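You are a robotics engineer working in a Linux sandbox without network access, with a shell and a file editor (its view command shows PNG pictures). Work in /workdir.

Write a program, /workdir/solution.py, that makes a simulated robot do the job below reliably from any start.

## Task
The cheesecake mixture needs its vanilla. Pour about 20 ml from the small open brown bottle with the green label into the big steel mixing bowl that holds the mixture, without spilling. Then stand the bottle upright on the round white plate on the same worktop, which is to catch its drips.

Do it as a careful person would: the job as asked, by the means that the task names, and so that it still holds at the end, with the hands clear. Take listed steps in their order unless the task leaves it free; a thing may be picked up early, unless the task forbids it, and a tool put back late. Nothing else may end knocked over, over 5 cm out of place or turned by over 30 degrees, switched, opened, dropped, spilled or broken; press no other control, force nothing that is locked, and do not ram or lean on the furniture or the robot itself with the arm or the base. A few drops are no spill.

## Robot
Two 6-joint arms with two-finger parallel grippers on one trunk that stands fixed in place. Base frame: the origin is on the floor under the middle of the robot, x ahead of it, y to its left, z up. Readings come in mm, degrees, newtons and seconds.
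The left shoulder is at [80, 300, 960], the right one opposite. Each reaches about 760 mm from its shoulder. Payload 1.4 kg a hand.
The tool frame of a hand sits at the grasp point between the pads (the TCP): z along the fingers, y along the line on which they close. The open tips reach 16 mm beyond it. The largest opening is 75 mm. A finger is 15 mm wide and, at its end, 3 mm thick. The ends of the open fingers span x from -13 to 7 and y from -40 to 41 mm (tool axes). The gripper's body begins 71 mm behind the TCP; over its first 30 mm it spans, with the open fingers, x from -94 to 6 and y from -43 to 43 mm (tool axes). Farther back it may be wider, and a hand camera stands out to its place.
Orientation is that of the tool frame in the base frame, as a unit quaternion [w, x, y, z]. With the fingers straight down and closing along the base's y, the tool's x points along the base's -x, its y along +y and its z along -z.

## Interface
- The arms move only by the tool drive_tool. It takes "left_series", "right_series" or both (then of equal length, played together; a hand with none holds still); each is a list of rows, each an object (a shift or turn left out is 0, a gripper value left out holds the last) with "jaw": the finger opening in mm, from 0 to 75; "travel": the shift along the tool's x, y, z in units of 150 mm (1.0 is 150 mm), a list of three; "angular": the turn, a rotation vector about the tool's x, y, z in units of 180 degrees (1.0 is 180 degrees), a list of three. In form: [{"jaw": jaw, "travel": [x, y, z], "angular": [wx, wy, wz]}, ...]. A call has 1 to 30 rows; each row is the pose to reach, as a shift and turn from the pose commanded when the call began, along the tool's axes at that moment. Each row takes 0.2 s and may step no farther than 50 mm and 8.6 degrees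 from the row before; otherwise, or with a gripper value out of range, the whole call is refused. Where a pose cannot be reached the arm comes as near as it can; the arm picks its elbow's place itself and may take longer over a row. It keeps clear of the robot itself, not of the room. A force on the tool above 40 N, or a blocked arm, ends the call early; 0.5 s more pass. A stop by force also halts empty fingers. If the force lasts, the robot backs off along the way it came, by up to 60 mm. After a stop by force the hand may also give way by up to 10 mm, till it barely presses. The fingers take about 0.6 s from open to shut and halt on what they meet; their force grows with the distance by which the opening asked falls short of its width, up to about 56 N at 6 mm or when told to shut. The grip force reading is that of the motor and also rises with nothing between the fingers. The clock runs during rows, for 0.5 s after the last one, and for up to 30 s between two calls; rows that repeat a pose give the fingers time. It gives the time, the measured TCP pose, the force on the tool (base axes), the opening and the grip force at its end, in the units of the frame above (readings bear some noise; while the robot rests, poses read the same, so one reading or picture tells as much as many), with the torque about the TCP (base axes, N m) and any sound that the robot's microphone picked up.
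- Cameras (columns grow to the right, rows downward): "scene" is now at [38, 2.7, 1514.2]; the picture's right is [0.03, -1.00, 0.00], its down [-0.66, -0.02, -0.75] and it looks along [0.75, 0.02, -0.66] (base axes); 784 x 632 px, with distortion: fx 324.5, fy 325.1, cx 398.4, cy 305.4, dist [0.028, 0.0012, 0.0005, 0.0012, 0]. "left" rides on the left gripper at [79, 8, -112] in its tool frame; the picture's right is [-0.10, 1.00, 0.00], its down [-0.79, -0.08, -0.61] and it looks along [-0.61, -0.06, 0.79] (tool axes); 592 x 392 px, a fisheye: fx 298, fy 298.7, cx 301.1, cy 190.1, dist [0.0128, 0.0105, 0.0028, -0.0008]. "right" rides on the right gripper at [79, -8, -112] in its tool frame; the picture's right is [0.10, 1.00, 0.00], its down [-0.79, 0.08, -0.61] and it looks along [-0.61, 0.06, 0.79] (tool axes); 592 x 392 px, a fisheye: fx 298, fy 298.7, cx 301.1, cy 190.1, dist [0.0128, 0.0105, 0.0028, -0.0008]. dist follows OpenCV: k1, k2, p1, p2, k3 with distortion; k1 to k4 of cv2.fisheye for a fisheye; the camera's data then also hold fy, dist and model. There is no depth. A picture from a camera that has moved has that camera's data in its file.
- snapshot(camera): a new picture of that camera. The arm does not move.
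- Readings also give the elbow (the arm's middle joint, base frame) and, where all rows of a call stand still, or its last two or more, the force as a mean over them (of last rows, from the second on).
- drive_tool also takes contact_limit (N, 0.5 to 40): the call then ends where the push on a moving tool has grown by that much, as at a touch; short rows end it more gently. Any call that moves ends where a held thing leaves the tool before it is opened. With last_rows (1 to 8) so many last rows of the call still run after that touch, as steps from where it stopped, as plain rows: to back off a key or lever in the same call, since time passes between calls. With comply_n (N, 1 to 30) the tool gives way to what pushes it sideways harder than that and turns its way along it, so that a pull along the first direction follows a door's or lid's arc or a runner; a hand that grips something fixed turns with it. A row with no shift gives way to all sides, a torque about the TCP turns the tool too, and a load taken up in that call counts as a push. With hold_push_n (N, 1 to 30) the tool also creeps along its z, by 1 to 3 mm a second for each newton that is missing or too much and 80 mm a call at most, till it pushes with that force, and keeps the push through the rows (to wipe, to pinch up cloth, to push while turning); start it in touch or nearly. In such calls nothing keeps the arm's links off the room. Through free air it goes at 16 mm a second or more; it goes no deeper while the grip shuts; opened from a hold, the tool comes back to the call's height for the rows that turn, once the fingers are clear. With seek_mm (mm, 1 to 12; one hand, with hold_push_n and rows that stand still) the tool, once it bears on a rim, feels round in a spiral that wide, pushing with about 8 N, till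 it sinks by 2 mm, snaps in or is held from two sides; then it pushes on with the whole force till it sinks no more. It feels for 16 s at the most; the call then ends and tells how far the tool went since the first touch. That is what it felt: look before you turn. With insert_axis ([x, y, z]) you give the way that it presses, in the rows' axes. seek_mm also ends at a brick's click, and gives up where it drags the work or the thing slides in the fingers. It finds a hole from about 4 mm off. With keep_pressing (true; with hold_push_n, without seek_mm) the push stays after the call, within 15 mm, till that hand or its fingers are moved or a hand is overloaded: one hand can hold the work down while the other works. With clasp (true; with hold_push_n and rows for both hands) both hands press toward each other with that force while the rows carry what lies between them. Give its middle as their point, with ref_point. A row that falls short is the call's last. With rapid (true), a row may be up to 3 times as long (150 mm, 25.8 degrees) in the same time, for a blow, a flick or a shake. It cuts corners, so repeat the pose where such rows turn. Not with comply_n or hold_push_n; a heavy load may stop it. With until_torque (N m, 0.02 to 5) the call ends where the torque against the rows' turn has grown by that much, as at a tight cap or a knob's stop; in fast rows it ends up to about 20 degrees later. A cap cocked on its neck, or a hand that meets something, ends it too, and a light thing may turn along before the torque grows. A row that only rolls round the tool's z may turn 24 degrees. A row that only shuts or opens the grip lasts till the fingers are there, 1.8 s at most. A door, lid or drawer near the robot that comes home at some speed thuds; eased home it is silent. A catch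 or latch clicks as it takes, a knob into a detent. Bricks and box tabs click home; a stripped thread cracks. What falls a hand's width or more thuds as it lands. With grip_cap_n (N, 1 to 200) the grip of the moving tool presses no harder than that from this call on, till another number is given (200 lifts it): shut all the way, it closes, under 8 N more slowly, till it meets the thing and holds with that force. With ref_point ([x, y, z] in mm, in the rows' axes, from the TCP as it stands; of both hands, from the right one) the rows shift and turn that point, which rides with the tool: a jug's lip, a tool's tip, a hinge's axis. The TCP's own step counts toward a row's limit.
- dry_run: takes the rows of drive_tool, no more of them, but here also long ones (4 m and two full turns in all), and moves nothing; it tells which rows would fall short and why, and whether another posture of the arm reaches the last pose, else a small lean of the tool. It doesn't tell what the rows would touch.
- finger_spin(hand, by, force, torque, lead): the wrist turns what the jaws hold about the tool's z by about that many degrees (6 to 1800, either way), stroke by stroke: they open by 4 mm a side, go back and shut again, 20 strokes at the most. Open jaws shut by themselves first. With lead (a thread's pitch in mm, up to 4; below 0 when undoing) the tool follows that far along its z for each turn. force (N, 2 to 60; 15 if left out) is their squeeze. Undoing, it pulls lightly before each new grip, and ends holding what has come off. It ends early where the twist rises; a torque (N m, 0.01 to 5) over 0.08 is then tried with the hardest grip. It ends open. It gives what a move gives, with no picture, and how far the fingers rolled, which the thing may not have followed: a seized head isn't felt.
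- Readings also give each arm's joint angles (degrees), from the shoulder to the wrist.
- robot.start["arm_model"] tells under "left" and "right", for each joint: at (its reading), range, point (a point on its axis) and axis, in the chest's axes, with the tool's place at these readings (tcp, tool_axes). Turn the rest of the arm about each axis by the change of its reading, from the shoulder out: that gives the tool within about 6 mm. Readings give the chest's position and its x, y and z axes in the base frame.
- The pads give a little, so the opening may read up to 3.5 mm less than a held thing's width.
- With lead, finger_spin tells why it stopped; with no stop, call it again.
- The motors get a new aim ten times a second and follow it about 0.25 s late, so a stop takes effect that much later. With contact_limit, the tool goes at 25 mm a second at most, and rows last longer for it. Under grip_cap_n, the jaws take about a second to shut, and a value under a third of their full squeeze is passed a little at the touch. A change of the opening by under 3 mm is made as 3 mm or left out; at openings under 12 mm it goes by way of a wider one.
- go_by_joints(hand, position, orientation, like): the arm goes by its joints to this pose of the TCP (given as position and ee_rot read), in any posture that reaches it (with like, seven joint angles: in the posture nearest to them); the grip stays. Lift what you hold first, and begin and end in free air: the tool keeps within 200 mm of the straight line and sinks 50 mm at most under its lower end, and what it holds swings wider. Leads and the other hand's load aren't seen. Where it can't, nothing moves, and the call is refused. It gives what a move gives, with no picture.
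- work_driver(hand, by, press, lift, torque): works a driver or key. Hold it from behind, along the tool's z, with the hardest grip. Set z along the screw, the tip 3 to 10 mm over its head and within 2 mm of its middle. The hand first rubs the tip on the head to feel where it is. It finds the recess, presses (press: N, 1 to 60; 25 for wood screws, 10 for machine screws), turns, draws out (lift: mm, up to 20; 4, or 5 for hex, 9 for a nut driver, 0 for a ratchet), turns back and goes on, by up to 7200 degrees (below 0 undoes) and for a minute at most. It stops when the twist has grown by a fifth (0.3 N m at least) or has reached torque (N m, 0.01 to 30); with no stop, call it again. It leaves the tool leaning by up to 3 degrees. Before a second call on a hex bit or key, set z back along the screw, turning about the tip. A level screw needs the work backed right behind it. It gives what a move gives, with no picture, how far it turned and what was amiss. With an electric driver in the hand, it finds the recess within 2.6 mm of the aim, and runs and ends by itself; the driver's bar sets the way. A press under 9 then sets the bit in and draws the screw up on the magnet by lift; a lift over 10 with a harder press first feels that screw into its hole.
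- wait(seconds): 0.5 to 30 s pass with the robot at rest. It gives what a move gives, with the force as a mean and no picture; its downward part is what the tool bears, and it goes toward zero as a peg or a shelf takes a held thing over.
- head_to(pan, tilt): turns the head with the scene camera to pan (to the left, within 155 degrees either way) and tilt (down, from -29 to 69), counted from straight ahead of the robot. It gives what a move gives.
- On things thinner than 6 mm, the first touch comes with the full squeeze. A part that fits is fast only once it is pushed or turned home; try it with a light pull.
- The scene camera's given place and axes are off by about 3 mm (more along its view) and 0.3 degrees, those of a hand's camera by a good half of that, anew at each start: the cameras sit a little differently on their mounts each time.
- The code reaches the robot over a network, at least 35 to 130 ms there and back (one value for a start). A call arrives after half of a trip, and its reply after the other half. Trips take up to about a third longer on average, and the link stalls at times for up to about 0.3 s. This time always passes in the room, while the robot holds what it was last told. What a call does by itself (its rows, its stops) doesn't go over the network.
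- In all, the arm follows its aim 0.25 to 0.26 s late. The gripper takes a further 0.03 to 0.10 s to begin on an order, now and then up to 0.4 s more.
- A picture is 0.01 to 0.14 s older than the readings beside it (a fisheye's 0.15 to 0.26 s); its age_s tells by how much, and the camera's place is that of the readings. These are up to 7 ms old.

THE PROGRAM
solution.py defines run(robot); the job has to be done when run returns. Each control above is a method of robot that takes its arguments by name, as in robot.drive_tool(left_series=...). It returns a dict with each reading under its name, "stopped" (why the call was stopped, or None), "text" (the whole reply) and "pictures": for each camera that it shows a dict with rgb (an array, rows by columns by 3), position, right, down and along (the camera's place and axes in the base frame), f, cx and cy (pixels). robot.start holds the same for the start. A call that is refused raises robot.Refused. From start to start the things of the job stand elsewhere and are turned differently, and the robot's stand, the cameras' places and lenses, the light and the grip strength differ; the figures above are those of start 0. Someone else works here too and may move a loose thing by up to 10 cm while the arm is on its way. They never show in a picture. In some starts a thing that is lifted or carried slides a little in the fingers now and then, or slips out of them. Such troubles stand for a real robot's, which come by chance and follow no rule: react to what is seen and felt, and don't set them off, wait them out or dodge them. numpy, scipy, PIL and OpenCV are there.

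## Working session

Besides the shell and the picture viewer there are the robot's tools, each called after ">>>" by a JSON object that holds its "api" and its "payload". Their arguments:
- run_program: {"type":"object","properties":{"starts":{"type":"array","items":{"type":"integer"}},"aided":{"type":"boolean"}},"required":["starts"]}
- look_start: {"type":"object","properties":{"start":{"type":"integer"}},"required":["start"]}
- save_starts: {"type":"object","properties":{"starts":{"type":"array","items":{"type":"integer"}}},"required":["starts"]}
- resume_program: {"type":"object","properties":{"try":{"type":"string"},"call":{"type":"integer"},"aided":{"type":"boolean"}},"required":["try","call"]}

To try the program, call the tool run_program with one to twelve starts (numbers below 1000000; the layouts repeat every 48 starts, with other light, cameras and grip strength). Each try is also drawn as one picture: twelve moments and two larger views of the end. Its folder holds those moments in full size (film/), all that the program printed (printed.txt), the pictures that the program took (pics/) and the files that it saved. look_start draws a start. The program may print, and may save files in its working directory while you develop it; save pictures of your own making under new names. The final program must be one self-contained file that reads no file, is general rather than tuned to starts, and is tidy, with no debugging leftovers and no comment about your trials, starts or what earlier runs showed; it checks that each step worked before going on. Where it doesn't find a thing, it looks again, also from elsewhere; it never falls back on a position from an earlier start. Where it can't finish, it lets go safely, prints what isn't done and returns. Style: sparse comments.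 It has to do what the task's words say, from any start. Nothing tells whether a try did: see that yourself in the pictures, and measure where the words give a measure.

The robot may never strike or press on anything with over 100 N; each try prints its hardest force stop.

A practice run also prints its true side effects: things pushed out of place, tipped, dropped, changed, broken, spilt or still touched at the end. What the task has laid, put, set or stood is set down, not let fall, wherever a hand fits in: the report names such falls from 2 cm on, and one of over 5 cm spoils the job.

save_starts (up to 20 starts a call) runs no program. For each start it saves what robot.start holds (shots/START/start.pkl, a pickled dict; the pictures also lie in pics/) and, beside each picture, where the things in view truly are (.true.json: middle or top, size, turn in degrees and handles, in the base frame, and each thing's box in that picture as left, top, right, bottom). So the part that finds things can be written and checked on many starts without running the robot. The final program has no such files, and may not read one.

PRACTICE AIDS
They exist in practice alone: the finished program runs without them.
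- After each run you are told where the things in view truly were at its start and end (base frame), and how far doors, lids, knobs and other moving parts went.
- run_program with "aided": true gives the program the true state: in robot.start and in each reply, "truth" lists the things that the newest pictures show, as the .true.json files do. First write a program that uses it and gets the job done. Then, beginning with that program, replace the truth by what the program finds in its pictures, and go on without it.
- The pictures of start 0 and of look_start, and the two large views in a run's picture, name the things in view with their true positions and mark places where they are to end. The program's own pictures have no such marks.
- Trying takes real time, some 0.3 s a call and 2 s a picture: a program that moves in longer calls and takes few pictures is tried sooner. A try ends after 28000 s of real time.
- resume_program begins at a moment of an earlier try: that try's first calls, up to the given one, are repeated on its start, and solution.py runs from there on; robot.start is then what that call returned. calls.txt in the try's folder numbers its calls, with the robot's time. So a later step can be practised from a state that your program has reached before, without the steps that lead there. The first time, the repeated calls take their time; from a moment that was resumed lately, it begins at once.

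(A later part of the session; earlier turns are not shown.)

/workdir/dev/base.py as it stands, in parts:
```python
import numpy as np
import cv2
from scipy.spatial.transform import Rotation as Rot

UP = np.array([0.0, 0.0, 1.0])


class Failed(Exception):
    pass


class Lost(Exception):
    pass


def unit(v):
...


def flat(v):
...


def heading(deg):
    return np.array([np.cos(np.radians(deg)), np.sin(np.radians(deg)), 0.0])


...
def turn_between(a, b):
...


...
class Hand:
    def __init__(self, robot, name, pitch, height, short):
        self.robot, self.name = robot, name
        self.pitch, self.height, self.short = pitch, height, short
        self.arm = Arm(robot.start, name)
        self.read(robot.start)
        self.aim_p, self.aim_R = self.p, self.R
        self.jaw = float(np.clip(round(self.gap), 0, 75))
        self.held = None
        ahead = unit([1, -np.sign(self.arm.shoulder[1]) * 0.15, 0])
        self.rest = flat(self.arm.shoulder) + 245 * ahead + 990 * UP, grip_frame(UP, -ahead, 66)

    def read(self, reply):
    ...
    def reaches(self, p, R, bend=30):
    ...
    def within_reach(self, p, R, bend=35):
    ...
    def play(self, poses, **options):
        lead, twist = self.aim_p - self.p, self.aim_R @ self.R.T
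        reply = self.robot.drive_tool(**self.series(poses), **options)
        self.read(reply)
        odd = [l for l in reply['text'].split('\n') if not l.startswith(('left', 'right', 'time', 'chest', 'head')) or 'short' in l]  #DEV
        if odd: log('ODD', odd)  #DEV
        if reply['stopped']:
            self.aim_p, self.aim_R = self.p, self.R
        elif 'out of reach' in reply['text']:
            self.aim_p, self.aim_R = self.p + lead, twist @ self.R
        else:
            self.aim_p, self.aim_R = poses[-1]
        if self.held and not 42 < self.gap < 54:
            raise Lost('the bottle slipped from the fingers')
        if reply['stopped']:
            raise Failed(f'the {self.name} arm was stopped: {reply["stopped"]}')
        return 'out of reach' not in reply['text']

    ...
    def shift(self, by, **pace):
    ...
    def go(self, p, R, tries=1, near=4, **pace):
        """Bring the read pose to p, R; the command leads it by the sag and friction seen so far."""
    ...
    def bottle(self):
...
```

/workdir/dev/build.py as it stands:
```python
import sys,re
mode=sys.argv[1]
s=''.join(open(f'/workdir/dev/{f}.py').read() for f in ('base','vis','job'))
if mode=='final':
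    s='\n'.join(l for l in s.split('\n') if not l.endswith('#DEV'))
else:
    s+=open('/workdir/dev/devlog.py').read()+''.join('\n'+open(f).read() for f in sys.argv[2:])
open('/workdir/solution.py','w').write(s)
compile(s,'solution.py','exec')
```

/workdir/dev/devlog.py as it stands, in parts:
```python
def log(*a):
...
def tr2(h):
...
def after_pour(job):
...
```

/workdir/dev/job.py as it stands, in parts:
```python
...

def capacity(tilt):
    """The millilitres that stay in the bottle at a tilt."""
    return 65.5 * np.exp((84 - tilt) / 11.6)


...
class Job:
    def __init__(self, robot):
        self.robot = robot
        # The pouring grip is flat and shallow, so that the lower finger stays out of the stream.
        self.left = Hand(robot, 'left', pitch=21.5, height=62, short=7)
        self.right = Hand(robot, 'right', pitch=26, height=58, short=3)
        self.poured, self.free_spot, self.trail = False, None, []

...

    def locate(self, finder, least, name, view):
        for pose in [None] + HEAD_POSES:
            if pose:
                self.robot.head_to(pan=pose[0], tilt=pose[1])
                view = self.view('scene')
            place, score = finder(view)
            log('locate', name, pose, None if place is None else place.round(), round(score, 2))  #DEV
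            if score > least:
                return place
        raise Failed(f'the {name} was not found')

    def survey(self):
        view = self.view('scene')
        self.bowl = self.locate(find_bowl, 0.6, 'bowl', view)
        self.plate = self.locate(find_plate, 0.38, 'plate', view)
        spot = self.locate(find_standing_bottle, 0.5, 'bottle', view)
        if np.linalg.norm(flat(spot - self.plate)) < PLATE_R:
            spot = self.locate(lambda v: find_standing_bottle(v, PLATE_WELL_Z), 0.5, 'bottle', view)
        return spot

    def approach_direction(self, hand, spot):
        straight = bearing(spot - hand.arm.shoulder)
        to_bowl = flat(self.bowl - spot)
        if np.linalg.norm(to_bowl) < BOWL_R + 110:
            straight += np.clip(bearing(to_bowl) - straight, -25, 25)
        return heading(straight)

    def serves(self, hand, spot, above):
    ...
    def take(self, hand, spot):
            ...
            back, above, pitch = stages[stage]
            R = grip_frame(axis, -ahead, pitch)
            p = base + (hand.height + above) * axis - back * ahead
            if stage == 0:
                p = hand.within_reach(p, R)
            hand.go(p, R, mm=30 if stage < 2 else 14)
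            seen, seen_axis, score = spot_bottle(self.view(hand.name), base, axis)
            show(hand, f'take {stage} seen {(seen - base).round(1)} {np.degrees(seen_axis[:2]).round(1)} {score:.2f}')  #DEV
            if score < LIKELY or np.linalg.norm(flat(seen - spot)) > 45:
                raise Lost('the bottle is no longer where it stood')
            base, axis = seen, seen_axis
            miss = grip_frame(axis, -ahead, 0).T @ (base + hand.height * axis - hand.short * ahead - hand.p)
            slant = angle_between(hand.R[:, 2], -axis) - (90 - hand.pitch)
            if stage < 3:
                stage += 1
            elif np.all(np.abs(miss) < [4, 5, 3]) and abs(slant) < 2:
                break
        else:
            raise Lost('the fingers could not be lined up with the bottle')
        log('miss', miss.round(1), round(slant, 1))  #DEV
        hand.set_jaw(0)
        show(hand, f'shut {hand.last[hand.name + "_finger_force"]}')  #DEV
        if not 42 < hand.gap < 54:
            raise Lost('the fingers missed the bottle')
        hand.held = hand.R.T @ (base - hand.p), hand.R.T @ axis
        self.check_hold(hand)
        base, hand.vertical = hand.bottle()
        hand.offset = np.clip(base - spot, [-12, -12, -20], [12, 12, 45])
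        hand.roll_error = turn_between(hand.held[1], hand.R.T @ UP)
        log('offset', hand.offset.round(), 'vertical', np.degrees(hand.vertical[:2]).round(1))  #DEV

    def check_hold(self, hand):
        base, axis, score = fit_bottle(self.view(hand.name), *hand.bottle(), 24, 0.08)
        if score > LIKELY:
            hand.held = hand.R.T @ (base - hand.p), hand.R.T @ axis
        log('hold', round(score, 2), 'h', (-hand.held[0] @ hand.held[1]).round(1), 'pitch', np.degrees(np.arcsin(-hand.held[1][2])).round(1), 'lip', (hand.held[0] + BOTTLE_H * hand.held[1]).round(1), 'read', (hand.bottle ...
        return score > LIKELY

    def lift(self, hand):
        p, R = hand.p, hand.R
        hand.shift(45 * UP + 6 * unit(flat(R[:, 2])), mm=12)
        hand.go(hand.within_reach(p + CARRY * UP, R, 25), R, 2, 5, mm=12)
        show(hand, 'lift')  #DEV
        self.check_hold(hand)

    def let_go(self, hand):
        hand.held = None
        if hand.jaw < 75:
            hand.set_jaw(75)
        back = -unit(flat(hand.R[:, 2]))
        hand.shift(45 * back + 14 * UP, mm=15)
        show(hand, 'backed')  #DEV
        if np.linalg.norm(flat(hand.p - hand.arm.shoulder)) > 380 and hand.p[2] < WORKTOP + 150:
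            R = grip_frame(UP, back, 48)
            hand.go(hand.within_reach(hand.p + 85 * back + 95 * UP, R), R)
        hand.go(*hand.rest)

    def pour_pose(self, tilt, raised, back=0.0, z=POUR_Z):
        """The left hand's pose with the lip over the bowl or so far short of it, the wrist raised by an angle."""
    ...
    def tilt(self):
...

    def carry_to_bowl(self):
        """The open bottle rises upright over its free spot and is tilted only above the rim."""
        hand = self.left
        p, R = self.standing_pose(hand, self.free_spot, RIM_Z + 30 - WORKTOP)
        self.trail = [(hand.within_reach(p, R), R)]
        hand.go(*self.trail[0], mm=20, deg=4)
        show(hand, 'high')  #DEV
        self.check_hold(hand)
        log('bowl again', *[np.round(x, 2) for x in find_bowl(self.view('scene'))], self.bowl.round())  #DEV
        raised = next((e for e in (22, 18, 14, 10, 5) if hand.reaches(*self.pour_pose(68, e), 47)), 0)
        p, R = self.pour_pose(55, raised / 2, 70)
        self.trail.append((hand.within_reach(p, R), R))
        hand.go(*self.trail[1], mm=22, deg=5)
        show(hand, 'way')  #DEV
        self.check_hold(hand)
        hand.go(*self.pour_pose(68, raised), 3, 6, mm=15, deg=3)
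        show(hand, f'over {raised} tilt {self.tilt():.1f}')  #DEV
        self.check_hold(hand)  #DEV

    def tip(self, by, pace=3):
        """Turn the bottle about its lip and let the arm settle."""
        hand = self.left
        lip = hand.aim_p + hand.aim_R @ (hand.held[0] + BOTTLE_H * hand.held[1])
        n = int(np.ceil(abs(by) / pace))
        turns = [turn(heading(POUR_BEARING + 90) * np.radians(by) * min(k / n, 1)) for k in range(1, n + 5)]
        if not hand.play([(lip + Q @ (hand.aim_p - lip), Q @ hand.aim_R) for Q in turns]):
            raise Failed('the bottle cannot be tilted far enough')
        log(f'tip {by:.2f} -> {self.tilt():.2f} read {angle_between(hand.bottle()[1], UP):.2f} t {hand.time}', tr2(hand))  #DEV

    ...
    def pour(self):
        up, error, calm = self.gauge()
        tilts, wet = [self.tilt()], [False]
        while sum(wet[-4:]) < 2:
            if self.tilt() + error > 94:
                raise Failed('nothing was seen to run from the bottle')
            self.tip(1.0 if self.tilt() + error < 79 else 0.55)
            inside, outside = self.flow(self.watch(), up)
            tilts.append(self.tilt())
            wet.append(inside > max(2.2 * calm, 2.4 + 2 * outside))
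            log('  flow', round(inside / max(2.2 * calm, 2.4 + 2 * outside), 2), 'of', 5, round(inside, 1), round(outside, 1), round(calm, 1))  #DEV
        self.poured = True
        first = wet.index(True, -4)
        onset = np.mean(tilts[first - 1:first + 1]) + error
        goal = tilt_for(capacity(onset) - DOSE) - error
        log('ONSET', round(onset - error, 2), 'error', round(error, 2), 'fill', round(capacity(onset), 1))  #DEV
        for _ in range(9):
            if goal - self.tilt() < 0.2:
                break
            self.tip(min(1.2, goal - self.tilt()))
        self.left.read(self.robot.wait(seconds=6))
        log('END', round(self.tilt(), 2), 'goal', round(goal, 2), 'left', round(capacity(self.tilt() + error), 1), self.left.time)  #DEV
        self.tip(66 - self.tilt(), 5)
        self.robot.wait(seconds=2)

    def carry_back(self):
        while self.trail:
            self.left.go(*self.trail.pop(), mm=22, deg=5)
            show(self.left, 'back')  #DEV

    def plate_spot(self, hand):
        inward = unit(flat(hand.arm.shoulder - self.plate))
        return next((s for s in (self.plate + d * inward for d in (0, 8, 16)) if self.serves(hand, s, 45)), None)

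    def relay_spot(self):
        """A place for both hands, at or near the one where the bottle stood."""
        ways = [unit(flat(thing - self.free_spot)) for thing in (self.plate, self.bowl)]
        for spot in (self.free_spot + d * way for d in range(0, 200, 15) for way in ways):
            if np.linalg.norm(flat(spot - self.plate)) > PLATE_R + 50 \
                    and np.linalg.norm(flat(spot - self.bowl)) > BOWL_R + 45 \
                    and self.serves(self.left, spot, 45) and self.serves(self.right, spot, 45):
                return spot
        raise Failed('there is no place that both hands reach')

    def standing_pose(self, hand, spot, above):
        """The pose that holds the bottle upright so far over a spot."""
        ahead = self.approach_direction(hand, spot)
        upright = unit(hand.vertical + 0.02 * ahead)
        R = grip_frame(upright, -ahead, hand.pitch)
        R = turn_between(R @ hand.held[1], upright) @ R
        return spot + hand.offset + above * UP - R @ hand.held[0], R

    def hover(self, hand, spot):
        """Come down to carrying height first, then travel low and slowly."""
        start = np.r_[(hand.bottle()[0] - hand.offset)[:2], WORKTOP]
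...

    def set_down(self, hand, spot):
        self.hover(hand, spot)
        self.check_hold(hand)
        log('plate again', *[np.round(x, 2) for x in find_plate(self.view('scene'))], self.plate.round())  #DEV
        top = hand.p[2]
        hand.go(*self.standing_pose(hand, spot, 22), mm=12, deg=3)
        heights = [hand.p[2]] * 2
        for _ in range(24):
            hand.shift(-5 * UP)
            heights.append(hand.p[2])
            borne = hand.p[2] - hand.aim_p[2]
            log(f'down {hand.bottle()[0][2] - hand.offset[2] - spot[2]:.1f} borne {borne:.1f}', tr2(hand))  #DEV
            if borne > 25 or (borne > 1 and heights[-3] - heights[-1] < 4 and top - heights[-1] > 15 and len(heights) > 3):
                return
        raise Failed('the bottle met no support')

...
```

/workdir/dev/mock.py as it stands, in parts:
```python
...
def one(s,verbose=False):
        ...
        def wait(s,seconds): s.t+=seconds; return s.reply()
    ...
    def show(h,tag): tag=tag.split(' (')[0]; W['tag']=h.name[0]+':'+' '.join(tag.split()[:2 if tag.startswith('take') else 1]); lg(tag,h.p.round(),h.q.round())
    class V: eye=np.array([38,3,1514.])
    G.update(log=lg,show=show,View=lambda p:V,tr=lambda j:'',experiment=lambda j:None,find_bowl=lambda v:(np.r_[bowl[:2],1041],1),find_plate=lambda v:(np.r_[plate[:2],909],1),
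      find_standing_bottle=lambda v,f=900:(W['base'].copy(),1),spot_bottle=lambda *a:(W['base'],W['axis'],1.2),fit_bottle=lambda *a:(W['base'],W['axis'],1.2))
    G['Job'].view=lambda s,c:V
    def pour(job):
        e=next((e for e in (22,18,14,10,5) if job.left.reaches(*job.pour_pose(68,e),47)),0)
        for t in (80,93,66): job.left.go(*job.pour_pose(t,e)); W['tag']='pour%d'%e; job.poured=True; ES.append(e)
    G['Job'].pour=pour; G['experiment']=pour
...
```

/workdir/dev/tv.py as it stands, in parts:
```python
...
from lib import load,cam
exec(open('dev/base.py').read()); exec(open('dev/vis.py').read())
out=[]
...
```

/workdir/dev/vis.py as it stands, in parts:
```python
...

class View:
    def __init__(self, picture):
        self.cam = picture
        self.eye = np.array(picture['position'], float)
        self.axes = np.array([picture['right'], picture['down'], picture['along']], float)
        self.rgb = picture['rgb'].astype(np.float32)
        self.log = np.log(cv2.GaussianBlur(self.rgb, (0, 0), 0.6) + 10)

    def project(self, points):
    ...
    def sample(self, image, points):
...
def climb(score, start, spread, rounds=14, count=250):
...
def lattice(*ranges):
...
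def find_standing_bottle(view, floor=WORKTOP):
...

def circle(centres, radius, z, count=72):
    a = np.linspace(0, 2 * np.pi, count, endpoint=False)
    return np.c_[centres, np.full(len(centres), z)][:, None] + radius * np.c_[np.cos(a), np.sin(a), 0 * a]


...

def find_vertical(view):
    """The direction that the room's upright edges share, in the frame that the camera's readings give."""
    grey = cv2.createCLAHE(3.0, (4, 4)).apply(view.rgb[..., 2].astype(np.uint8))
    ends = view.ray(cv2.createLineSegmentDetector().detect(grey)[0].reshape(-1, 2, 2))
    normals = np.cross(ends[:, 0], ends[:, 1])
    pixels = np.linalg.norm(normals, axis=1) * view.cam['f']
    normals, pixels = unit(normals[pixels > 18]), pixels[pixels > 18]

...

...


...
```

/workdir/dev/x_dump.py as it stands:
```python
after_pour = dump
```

```bash
cd /workdir && mkdir -p dev/v3 && cp dev/base.py dev/vis.py dev/job.py dev/v3/ && python3 - <<'E'
import re
b=open('dev/base.py').read()
b=b.replace('''class Failed(Exception):
    pass


class Lost(Exception):
    pass
''','''class Failed(Exception):
    """The job cannot go on."""


class Retry(Exception):
    """Something is not as expected: make the bottle safe, look again and take it anew."""
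''')
b=b.replace('''def heading(deg):''','''def apart(a, b):
    return np.linalg.norm(flat(a - b))


def heading(deg):''')
b=b.replace('''        self.held = None
        ahead =''','''        self.held, self.width, self.offset = None, 0.0, np.zeros(3)
        self.vertical, self.roll_error = UP, np.eye(3)
        ahead =''')
b=b.replace('''        if self.held and not 42 < self.gap < 54:
            raise Lost('the bottle slipped from the fingers')
''','''        if self.held and self.gap < self.width - 7:
            (base, axis), self.width = self.held, self.gap
            self.held = (base - (base @ axis + NECK_H) * axis, axis) if self.gap > 12 else None
            raise Retry('the bottle slid down to its neck' if self.held else 'the bottle slipped from the fingers')
''')
b=b.replace('''UP = np.array([0.0, 0.0, 1.0])
''','''UP = np.array([0.0, 0.0, 1.0])
WORKTOP = 900.0
BOTTLE_R, BOTTLE_H, NECK_H, STRIPES, STRIPE_W = 24.3, 124.0, 102.0, (10.6, 62.2), 4.4
BOWL_R, RIM_W, RIM_Z = 142.0, 12.0, WORKTOP + 141.0
PLATE_R, PLATE_RIM_Z, PLATE_WELL_Z = 99.0, WORKTOP + 19.0, WORKTOP + 9.0
SURE, LIKELY, BOTTLE_SEEN, PLATE_SEEN, BOWL_SEEN = 0.95, 0.78, 0.5, 0.38, 0.6
POUR_BEARING, LIP_OFFSET, POUR_Z = 110.0, np.array([-35.0, -62.0, 0.0]), RIM_Z + 105.0
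DOSE, CARRY = 20.0, 45.0
HEAD_POSES = [(0, 42), (15, 48), (-15, 48), (0, 32)]
''')
open('dev/base.py','w').write(b)
v=open('dev/vis.py').read()
v=v[v.index('class View'):]
a=v.index('def circle('); e=v.index('def find_vertical')
v=v[:a]+'''def circle(centres, radius, count=72):
    a = np.linspace(0, 2 * np.pi, count, endpoint=False)
    return centres[:, None] + radius * np.c_[np.cos(a), np.sin(a), 0 * a]


def find_circle(score, grid):
    values = np.concatenate([score(part, 6.0) for part in np.array_split(grid, 1 + len(grid) // 4000)])
    spread = np.minimum(np.ptp(grid, axis=0), 5)
    fits = [climb(lambda at: score(at, 3.0), grid[i], spread, 7, 100) for i in np.argsort(-values)[:5]]
    return max(fits, key=lambda fit: fit[1])


def work_area(z):
    return lattice(np.arange(400, 900, 5.0), np.arange(-450, 450, 5.0), [z])


def find_plate(view):
    grey = view.log.min(-1)

    def score(centres, reach):
        inner, outer, well = (view.sample(grey, circle(centres + (PLATE_RIM_Z - PLATE_WELL_Z) * UP, radius))
                              for radius in (PLATE_R - reach - 1, PLATE_R + reach + 1, PLATE_R * 0.6))
        return np.tanh(0.7 * np.minimum(inner - outer, well - outer + 0.3)).mean(1)

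    return find_circle(score, work_area(PLATE_WELL_Z))


def find_bowl(view, grid=None):
    grey = view.log.mean(-1)
    warm = np.clip(view.log[..., 1] - view.log[..., 2], -0.1, 0.15)

    def score(centres, reach):
        def at(image, radius):
            return view.sample(image, circle(centres, radius))

        outer = np.tanh(2 * np.linalg.norm(at(view.log, BOWL_R - reach) - at(view.log, BOWL_R + reach), axis=-1))
        lighter = np.tanh(at(grey, BOWL_R - RIM_W - 12) - at(grey, BOWL_R + reach + 4))
        mixture = at(warm, 0.4 * BOWL_R) + at(warm, 0.75 * BOWL_R)
        return (0.6 * outer + 0.4 * lighter + mixture).mean(1)

    return find_circle(score, work_area(RIM_Z) if grid is None else grid)


'''+v[e:]
open('dev/vis.py','w').write(v)

j=open('dev/job.py').read()
j=j[j.index('def capacity'):]
j=j.replace("pitch=21.5, height=62, short=7","pitch=25.5, height=52, short=7")
j=j.replace("self.poured, self.free_spot, self.trail = False, None, []","self.bowl, self.plate, self.free_spot = None, None, None\n        self.poured, self.trail, self.doubts = False, [], []")
j=j.replace("raise Lost(","raise Retry(")
j=j.replace('''    def locate(''','''    def doubt(self, what, times):
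        """Start the step anew, unless that has been done so many times for the same reason."""
        self.doubts.append(what)
        if self.doubts.count(what) <= times:
            raise Retry(what)

    def locate(''')
a=j.index("        self.bowl = self.locate"); e=j.index("    def approach_direction")
j=j[:a]+'''        self.bowl = self.locate(find_bowl, BOWL_SEEN, 'bowl', view)
        self.plate = self.locate(find_plate, PLATE_SEEN, 'plate', view)
        spot = self.locate(find_standing_bottle, BOTTLE_SEEN, 'standing bottle', view)
        if apart(spot, self.plate) < PLATE_R:
            spot = self.locate(lambda v: find_standing_bottle(v, PLATE_WELL_Z), BOTTLE_SEEN, 'standing bottle', view)
        return spot

'''+j[e:]
j=j.replace("np.linalg.norm(flat(seen - spot)) > 45","apart(seen, spot) > 45")
j=j.replace("        hand.held = hand.R.T @ (base - hand.p), hand.R.T @ axis\n        self.check_hold(hand)","        hand.held, hand.width = (hand.R.T @ (base - hand.p), hand.R.T @ axis), hand.gap\n        self.check_hold(hand)")
j=j.replace("        return score > LIKELY\n","")
j=j.replace('''        show(hand, 'lift')  #DEV
        self.check_hold(hand)
''','''        show(hand, 'lift')  #DEV
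        self.check_hold(hand)
''')
j=j.replace("np.linalg.norm(flat(hand.p - hand.arm.shoulder)) > 380","apart(hand.p, hand.arm.shoulder) > 380")
a=j.index("    def carry_to_bowl"); e=j.index("    def tip(")
j=j[:a]+'''    def check_pouring_grip(self):
        base, axis = self.left.held
        if -base @ axis > self.left.height + 11 or np.degrees(np.arcsin(-axis[2])) > self.left.pitch + 8:
            self.doubt('the bottle has slid too far in the fingers to be poured from', 3)

    def check_bowl(self):
        view = self.view('left')
        level = turn_between(find_vertical(view)[0], UP)
        view.axes = view.axes @ level.T
        span = np.arange(-130, 131, 6.0)
        centre, score = find_bowl(view, self.bowl + lattice(span, span, np.arange(-5, 50, 8.0)))
        base, axis = self.left.bottle()
        lip = view.eye + level @ (base + BOTTLE_H * axis - view.eye)
        log('bowl again', (lip - centre - LIP_OFFSET).round(), round(score, 2))  #DEV
        if score < 0.45 or apart(lip, centre + LIP_OFFSET) > 35:
            self.doubt('the bowl is not where it stood', 1)

    def carry_to_bowl(self):
        """The open bottle rises upright over its free spot and is tilted only above the rim."""
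        hand = self.left
        self.check_pouring_grip()
        p, R = self.standing_pose(hand, self.free_spot, RIM_Z + 30 - WORKTOP)
        hand.go(hand.within_reach(p, R), R, mm=20, deg=4)
        show(hand, 'high')  #DEV
        self.check_hold(hand)
        self.check_pouring_grip()
        self.trail = [(hand.within_reach(p, R), R)]
        raised = next((e for e in (22, 18, 14, 10, 5) if hand.reaches(*self.pour_pose(68, e), 47)), 0)
        p, R = self.pour_pose(55, raised / 2, 70)
        hand.go(hand.within_reach(p, R), R, mm=22, deg=5)
        show(hand, 'way')  #DEV
        self.check_hold(hand)
        self.trail.append((hand.within_reach(p, R), R))
        hand.go(*self.pour_pose(68, raised), 3, 6, mm=15, deg=3)
        show(hand, f'over {raised} tilt {self.tilt():.1f}')  #DEV
        self.check_hold(hand)
        self.check_bowl()

'''+j[e:]
j=j.replace('''        self.tip(66 - self.tilt(), 5)
        self.robot.wait(seconds=2)

    def carry_back(self):
        while self.trail:
            self.left.go(*self.trail.pop(), mm=22, deg=5)
            show(self.left, 'back')  #DEV
''','''
    def carry_back(self):
        if self.left.held and self.tilt() > 70:
            self.tip(66 - self.tilt(), 5)
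            self.robot.wait(seconds=2)
        while self.trail:
            self.left.go(*self.trail.pop(), mm=22, deg=5)
            show(self.left, 'back')  #DEV
''')
a=j.index("    def relay_spot"); e=j.index("    def standing_pose")
j=j[:a]+'''    def relay_spot(self):
        """A place for both hands, at or near the one where the bottle stood."""
        ways = [unit(flat(thing - self.free_spot)) for thing in (self.plate, self.bowl)]
        for spot in (self.free_spot + d * way for d in range(0, 200, 15) for way in ways):
            if apart(spot, self.plate) > PLATE_R + 50 and apart(spot, self.bowl) > BOWL_R + 45 \\
                    and self.serves(self.left, spot, CARRY) and self.serves(self.right, spot, CARRY):
                return spot
        raise Failed('there is no place that both hands reach')

    def safe_spot(self, hand):
        """Back to the free spot; a bottle that hangs by its neck goes down where it is, clear of the plate's rim."""
        here = hand.bottle()[0] - hand.offset
        if hand.width > 42 or here[2] > WORKTOP + CARRY + 25:
            return self.free_spot if apart(self.free_spot, self.plate) > PLATE_R + 30 else self.relay_spot()
        if apart(here, self.plate) > PLATE_R + 35:
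            return np.r_[here[:2], WORKTOP]
        on_plate = self.plate_spot(hand)
        return on_plate if self.poured and on_plate is not None else self.free_spot

'''+j[e:]
a=j.index("    def set_down")
j=j[:a]+'''    def hover_over_plate(self, hand):
        """The spot on the plate under the bottle, or None if this hand does not reach the plate."""
        for _ in range(4):
            spot = self.plate_spot(hand)
            if spot is None:
                return None
            self.hover(hand, spot)
            seen, score = find_plate(self.view('scene'))
            log('plate again', (seen - self.plate).round(), round(score, 2))  #DEV
            if score < PLATE_SEEN:
                self.doubt('the plate is not seen under the bottle', 1)
            if score < PLATE_SEEN or apart(seen, self.plate) < 12:
                return spot
            self.plate = seen
        raise Retry('the plate keeps moving')

    def lower(self, hand, spot):
        """Go down until the support bears the bottle."""
        self.check_hold(hand)
        top = hand.p[2]
        hand.go(*self.standing_pose(hand, spot, 22), mm=12, deg=3)
        heights = [hand.p[2]] * 2
        for _ in range(24):
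            hand.shift(-5 * UP)
            heights.append(hand.p[2])
            borne = hand.p[2] - hand.aim_p[2]
            log(f'down {hand.bottle()[0][2] - hand.offset[2] - spot[2]:.1f} borne {borne:.1f}', tr2(hand))  #DEV
            stalled = len(heights) > 3 and heights[-3] - heights[-1] < 4 and top - heights[-1] > 15
            if borne > 25 or (borne > 1 and stalled):
                hand.held = None
                return
        raise Failed('the bottle met no support')

    def choose_hand(self, spot):
        order = [self.left, self.right]
        if self.poured and self.plate_spot(self.right) is not None:
            order.reverse()
        for hand, above in zip(order, (15, 0)):
            if self.serves(hand, spot, above):
                return hand
        raise Failed('the bottle is out of reach')

    def move_bottle(self, hand, spot):
        """One grip: pour if that is due, then on to the plate or to where the other hand can take over."""
        self.take(hand, spot)
        if spot[2] == WORKTOP:
            self.free_spot = spot
        self.lift(hand)
        if not self.poured and hand is self.left:
            self.carry_to_bowl()
            self.pour()
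            self.carry_back()
            after_pour(self)  #DEV
        goal = self.hover_over_plate(hand) if self.poured else None
        if goal is None:
            goal = self.relay_spot()
            self.hover(hand, goal)
        self.lower(hand, goal)

    def make_safe(self, hand):
        """Leave the bowl, stand a bottle that is still held, and take the hand away."""
        for _ in range(4):
            with suppress(Retry, Failed):
                self.carry_back()
                if hand.held:
                    spot = self.safe_spot(hand)
                    log('safe spot', spot.round())  #DEV
                    self.hover(hand, spot)
                    self.lower(hand, spot)
                break
        self.let_go(hand)

    def run(self):
        for hand in (self.left, self.right):
            hand.go(*hand.rest)
        for _ in range(14):
            spot = self.survey()
            if self.poured and apart(spot, self.plate) < 45:
                return
            hand = self.choose_hand(spot)
            try:
                self.move_bottle(hand, spot)
            except Retry as trouble:
                print(f'{trouble}; trying again')
                show(hand, f'LOST {trouble} {tr2(hand)}')  #DEV
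            except Stop: return  #DEV
            except (Failed, self.robot.Refused):
                self.make_safe(hand)
                raise
            self.make_safe(hand)
        raise Failed('the bottle kept getting away')


def run(robot):
    job = Job(robot)
    try:
        job.run()
    except (Failed, robot.Refused) as trouble:
        log('FAILED', trouble)  #DEV
        undone = 'the bottle is not standing on the plate' + ('' if job.poured else ' and the vanilla is not poured')
        print(f'Not done: {undone}, because {trouble}.')
    else:
        print('The vanilla is poured and the bottle stands on the plate.')
'''
open('dev/job.py','w').write(j)
b=open('dev/base.py').read()
b=b.replace("import numpy as np\nimport cv2\n","from contextlib import suppress\n\nimport cv2\nimport numpy as np\n")
open('dev/base.py','w').write(b)
m=open('dev/mock.py').read()
m=m.replace("        start=d\n","        start=d\n        class Refused(Exception): pass\n").replace("G['Job'].view=lambda s,c:V","G['Job'].view=lambda s,c:V; G['Job'].check_bowl=lambda s:None; G['print']=lambda *a: 'poured and' in a[0] or notes.append(a)")
m=m.replace("for t in (80,93,66)","for t in (80,95,66)")
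open('dev/mock.py','w').write(m)
E
python3 dev/build.py dev && time python3 dev/mock.py; python3 dev/tv.py
```

```text
0 end 0.0 {'beat': (21, 'pour10')} []
1 end 0.0 {'beat': (24, 'pour18')} []
2 end 0.0 {'beat': (24, 'pour18')} []
3 end 0.0 {'top': (-78, 'l:via')} []
4 end 0.0 {'beat': (24, 'pour18')} []
7 end 0.0 {'beat': (24, 'pour18')} []
8 end 0.0 {'top': (13, 'l:via')} []
9 end 0.0 {'beat': (24, 'pour18'), 'top': (0, 'l:via')} []
10 end 0.0 {'top': (9, 'l:via')} []
12 end 0.0 {'beat': (21, 'pour10')} []
13 end 8.0 {'beat': (24, 'pour18'), 'elbow': (27, 'l:via')} []
14 end 0.0 {'beat': (24, 'pour18')} []
15 end 0.0 {'beat': (24, 'pour18')} []
16 end 0.0 {'beat': (24, 'pour18')} []
18 end 0.0 {'beat': (21, 'pour10')} []
19 end 0.0 {'beat': (21, 'pour10')} []
21 end 0.0 {'beat': (24, 'pour18')} []
22 end 0.0 {'beat': (24, 'pour18')} []
23 end 0.0 {'beat': (21, 'pour10')} []
26 end 0.0 {'beat': (24, 'pour18')} []
27 end 0.0 {'beat': (21, 'pour10')} []
28 end 0.0 {'beat': (24, 'pour18')} []
29 end 0.0 {'beat': (24, 'pour18')} []
30 end 0.0 {'beat': (24, 'pour18')} []
31 end 0.0 {'rim': (22, 'l:lift'), 'beat': (24, 'pour18')} []
33 end 0.0 {'beat': (21, 'pour10')} []
34 end 0.0 {'beat': (24, 'pour18')} []
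37 end 0.0 {'beat': (24, 'pour18')} []
38 end 0.0 {'beat': (24, 'pour18')} []
39 end 0.0 {'beat': (24, 'pour18')} []
42 end 0.0 {'beat': (24, 'pour18')} []
43 end 0.0 {'beat': (24, 'pour18'), 'top': (-58, 'l:via')} []
44 end 16.0 {'elbow': (29, 'l:via')} []
45 end 0.0 {'beat': (24, 'pour18')} []
46 end 0.0 {'beat': (24, 'pour18')} []
Counter({18: 72, 22: 51, 10: 21})
mean [30.64  1.76  1.09  0.8   2.08  1.    0.68  0.94  0.93  0.83  0.93]
std [23.52  3.95  2.72  0.1   4.43  2.75  0.06  5.57  3.48  0.08  0.04]
min [  0.    -7.18  -5.18   0.6   -6.94  -4.68   0.5  -10.72  -6.19   0.67   0.87]
max [99.   10.44 10.04  1.07 11.78  8.88  0.8  15.6   9.78  0.97  1.02]
[]
real	0m15.328s
user	0m15.340s
sys	0m0.082s
```

```bash
cd /workdir && sed -n 1,40p dev/geo.py; python3 dev/mock.py 3 | tail -42 | grep -v '^down' | cut -c1-150
```

```text
import sys, itertools, pickle
exec(open('/workdir/dev/base.py').read())
S=pickle.load(open('/workdir/shots/0/start.pkl','rb'))
AL,AR=Arm(S,'left'),Arm(S,'right')
def gripper_pts():
    P=[]
    for x,z,t in [(-13,16,3),(7,16,3),(-19,-2,8),(-33,-18,15),(-51,-35,22),(-68,-43,26),(-94,-51,30),(-94,-68,32),(-45,-68,32),(12,-68,32),(10,-30,20)]:
        for s in (-1,1): P.append((x,s*(24.3+t),z,0))
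    for x in (-94,-44,6):
        for y in (-43,0,43):
            for z in (-71,-101): P.append((x,y,z,0))
    for z in range(-100,-201,-20): P.append((-43,0,z,30))
    P.append((86,8,-121,17)); P.append((30,4,-121,6))
    return np.array(P,float)
GP=gripper_pts()
def body(arm,q,held=None):
    p,R,pts,ax=arm.forward(q)
    W=[np.c_[p+GP[:,:3]@R.T,GP[:,3]]]
    for a,b,r in [(pts[2],pts[3],36),(pts[3],pts[4],34)]:
        W.append(np.c_[np.linspace(a,b,6),np.full(6,r)])
    if held is not None:
        for h,r in [(10,26),(35,25),(60,25),(100,12),(118,12)]: W.append([np.r_[p+R@(held[0]+h*held[1]),r]])
    return np.vstack(W)
def seg(P,a,b):
    a,b=np.array(a,float),np.array(b,float); t=np.clip((P-a)@(b-a)/((b-a)@(b-a)),0,1); return np.linalg.norm(P-a-t[:,None]*(b-a),axis=1)
def clear(W,bowl):
    P=W[:,:3]-[bowl[0],bowl[1],0]; r=W[:,3]
    rim=np.hypot(np.hypot(P[:,0],P[:,1])-136,P[:,2]-1036)-7
    be=np.minimum(seg(P,(-120,27,1057),(-68,2,1057)),seg(P,(-105,59,1057),(-53,34,1057)))-30
    mx=seg(P,(-245,106,1058),(-205,87,1058))-45
    return (rim-r).min(),(be-r).min(),(mx-r).min()
def pour(bowl,tilt,B,dx,dy,z,el,pitch=21,h=64,d=7):
    toward,t=heading(B),np.radians(tilt)
    axis,top=UP*np.cos(t)+toward*np.sin(t),UP*np.sin(t)-toward*np.cos(t)
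    th=heading(B+90)*np.cos(np.radians(el))+top*np.sin(np.radians(el))
    R=grip_frame(axis,th,pitch); held=(R.T@(-h*axis-d*th),R.T@axis)
    p=np.r_[bowl[0]+dx,bowl[1]+dy,0]-R@(held[0]+124*held[1]); p[2]=z
    return p,R,held
if __name__=='__main__':
  bowl=(720,302); out=[]
back [ 643.   49. 1146.] [ 27.  41.  39.  37. 118.  74.]
back [ 591.   -7. 1123.] [30. 40. 38. 38. 90.  0.]
via [] [643. -37. 997.] [30. 52. 47. 18. 90.  0.]
hold 1.2 h 52.1 pitch 25.5 lip [-67.9   0.  -24.8] read [ 649.  -41. 1007.] 
backed [604. -14. 958.] [30. 40. 78. -1. 90. -0.]
locate bowl None [ 649.  231. 1041.] 1
locate plate None [ 614. -225.  909.] 1
locate standing bottle None [648. -40. 900.] 1
take 0 seen [0. 0. 0.] [ 1.  -0.6] 1.20 [ 524.  -95. 1063.] [24. 27. 60. 52. 90.  0.]
take 1 seen [0. 0. 0.] [ 1.  -0.6] 1.20 [558. -81. 998.] [23. 21. 94.  6. 89.  1.]
take 2 seen [0. 0. 0.] [ 1.  -0.6] 1.20 [594. -65. 968.] [23. 29. 92. -5. 89.  1.]
take 3 seen [0. 0. 0.] [ 1.  -0.6] 1.20 [646. -42. 958.] [24. 42. 73.  2. 89.  1.]
miss [-0.1 -0.   0.1] 0.0
shut 0 [646. -42. 958.] [24. 42. 73.  2. 89.  1.]
hold 1.2 h 57.9 pitch 26.0 lip [-60.8  -0.  -26.2] read [649. -41. 962.] 
offset [0. 0. 0.] vertical [ 1.  -0.6]
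lift [ 646.  -42. 1003.] [24. 41. 65. 11. 89.  1.]
hold 1.2 h 58.0 pitch 26.0 lip [-60.6  -0.  -26.3] read [ 649.  -41. 1007.] 
via [] [ 636. -103. 1003.] [19. 34. 76.  8. 89.  1.]
via [] [ 625. -164. 1003.] [13. 27. 86.  5. 89.  1.]
via [] [ 613. -226. 1003.] [ 7. 22. 93.  3. 89.  0.]
plate again [0. 0. 0.] 1
hold 1.2 h 58.1 pitch 26.0 lip [-60.5  -0.1 -26.3] read [ 616. -226. 1007.] 
backed [ 569. -232.  973.] [  7.  15. 110.  -7.  89.   0.]
locate bowl None [ 649.  231. 1041.] 1
locate plate None [ 614. -225.  909.] 1
locate standing bottle None [ 614. -225.  909.] 1
locate standing bottle None [ 614. -225.  909.] 1
3 end 0.0 {'rim': (37, 'l:backed'), 'beat': (26, 'pour22'), 'mix': (-4, 'start'), 'elbow': (37, 'l:lift'), 'wall': (48, 'l:backed'), 'top': (-78, 'l:v
Counter({22: 3})
```

```bash
cd /workdir && sed -i 's/pitch=25.5, height=52/pitch=26, height=52/' dev/job.py && python3 dev/build.py dev dev/x_dump.py; cat dev/x_fill.py
```

```text
Job.carry_to_bowl = dump
```

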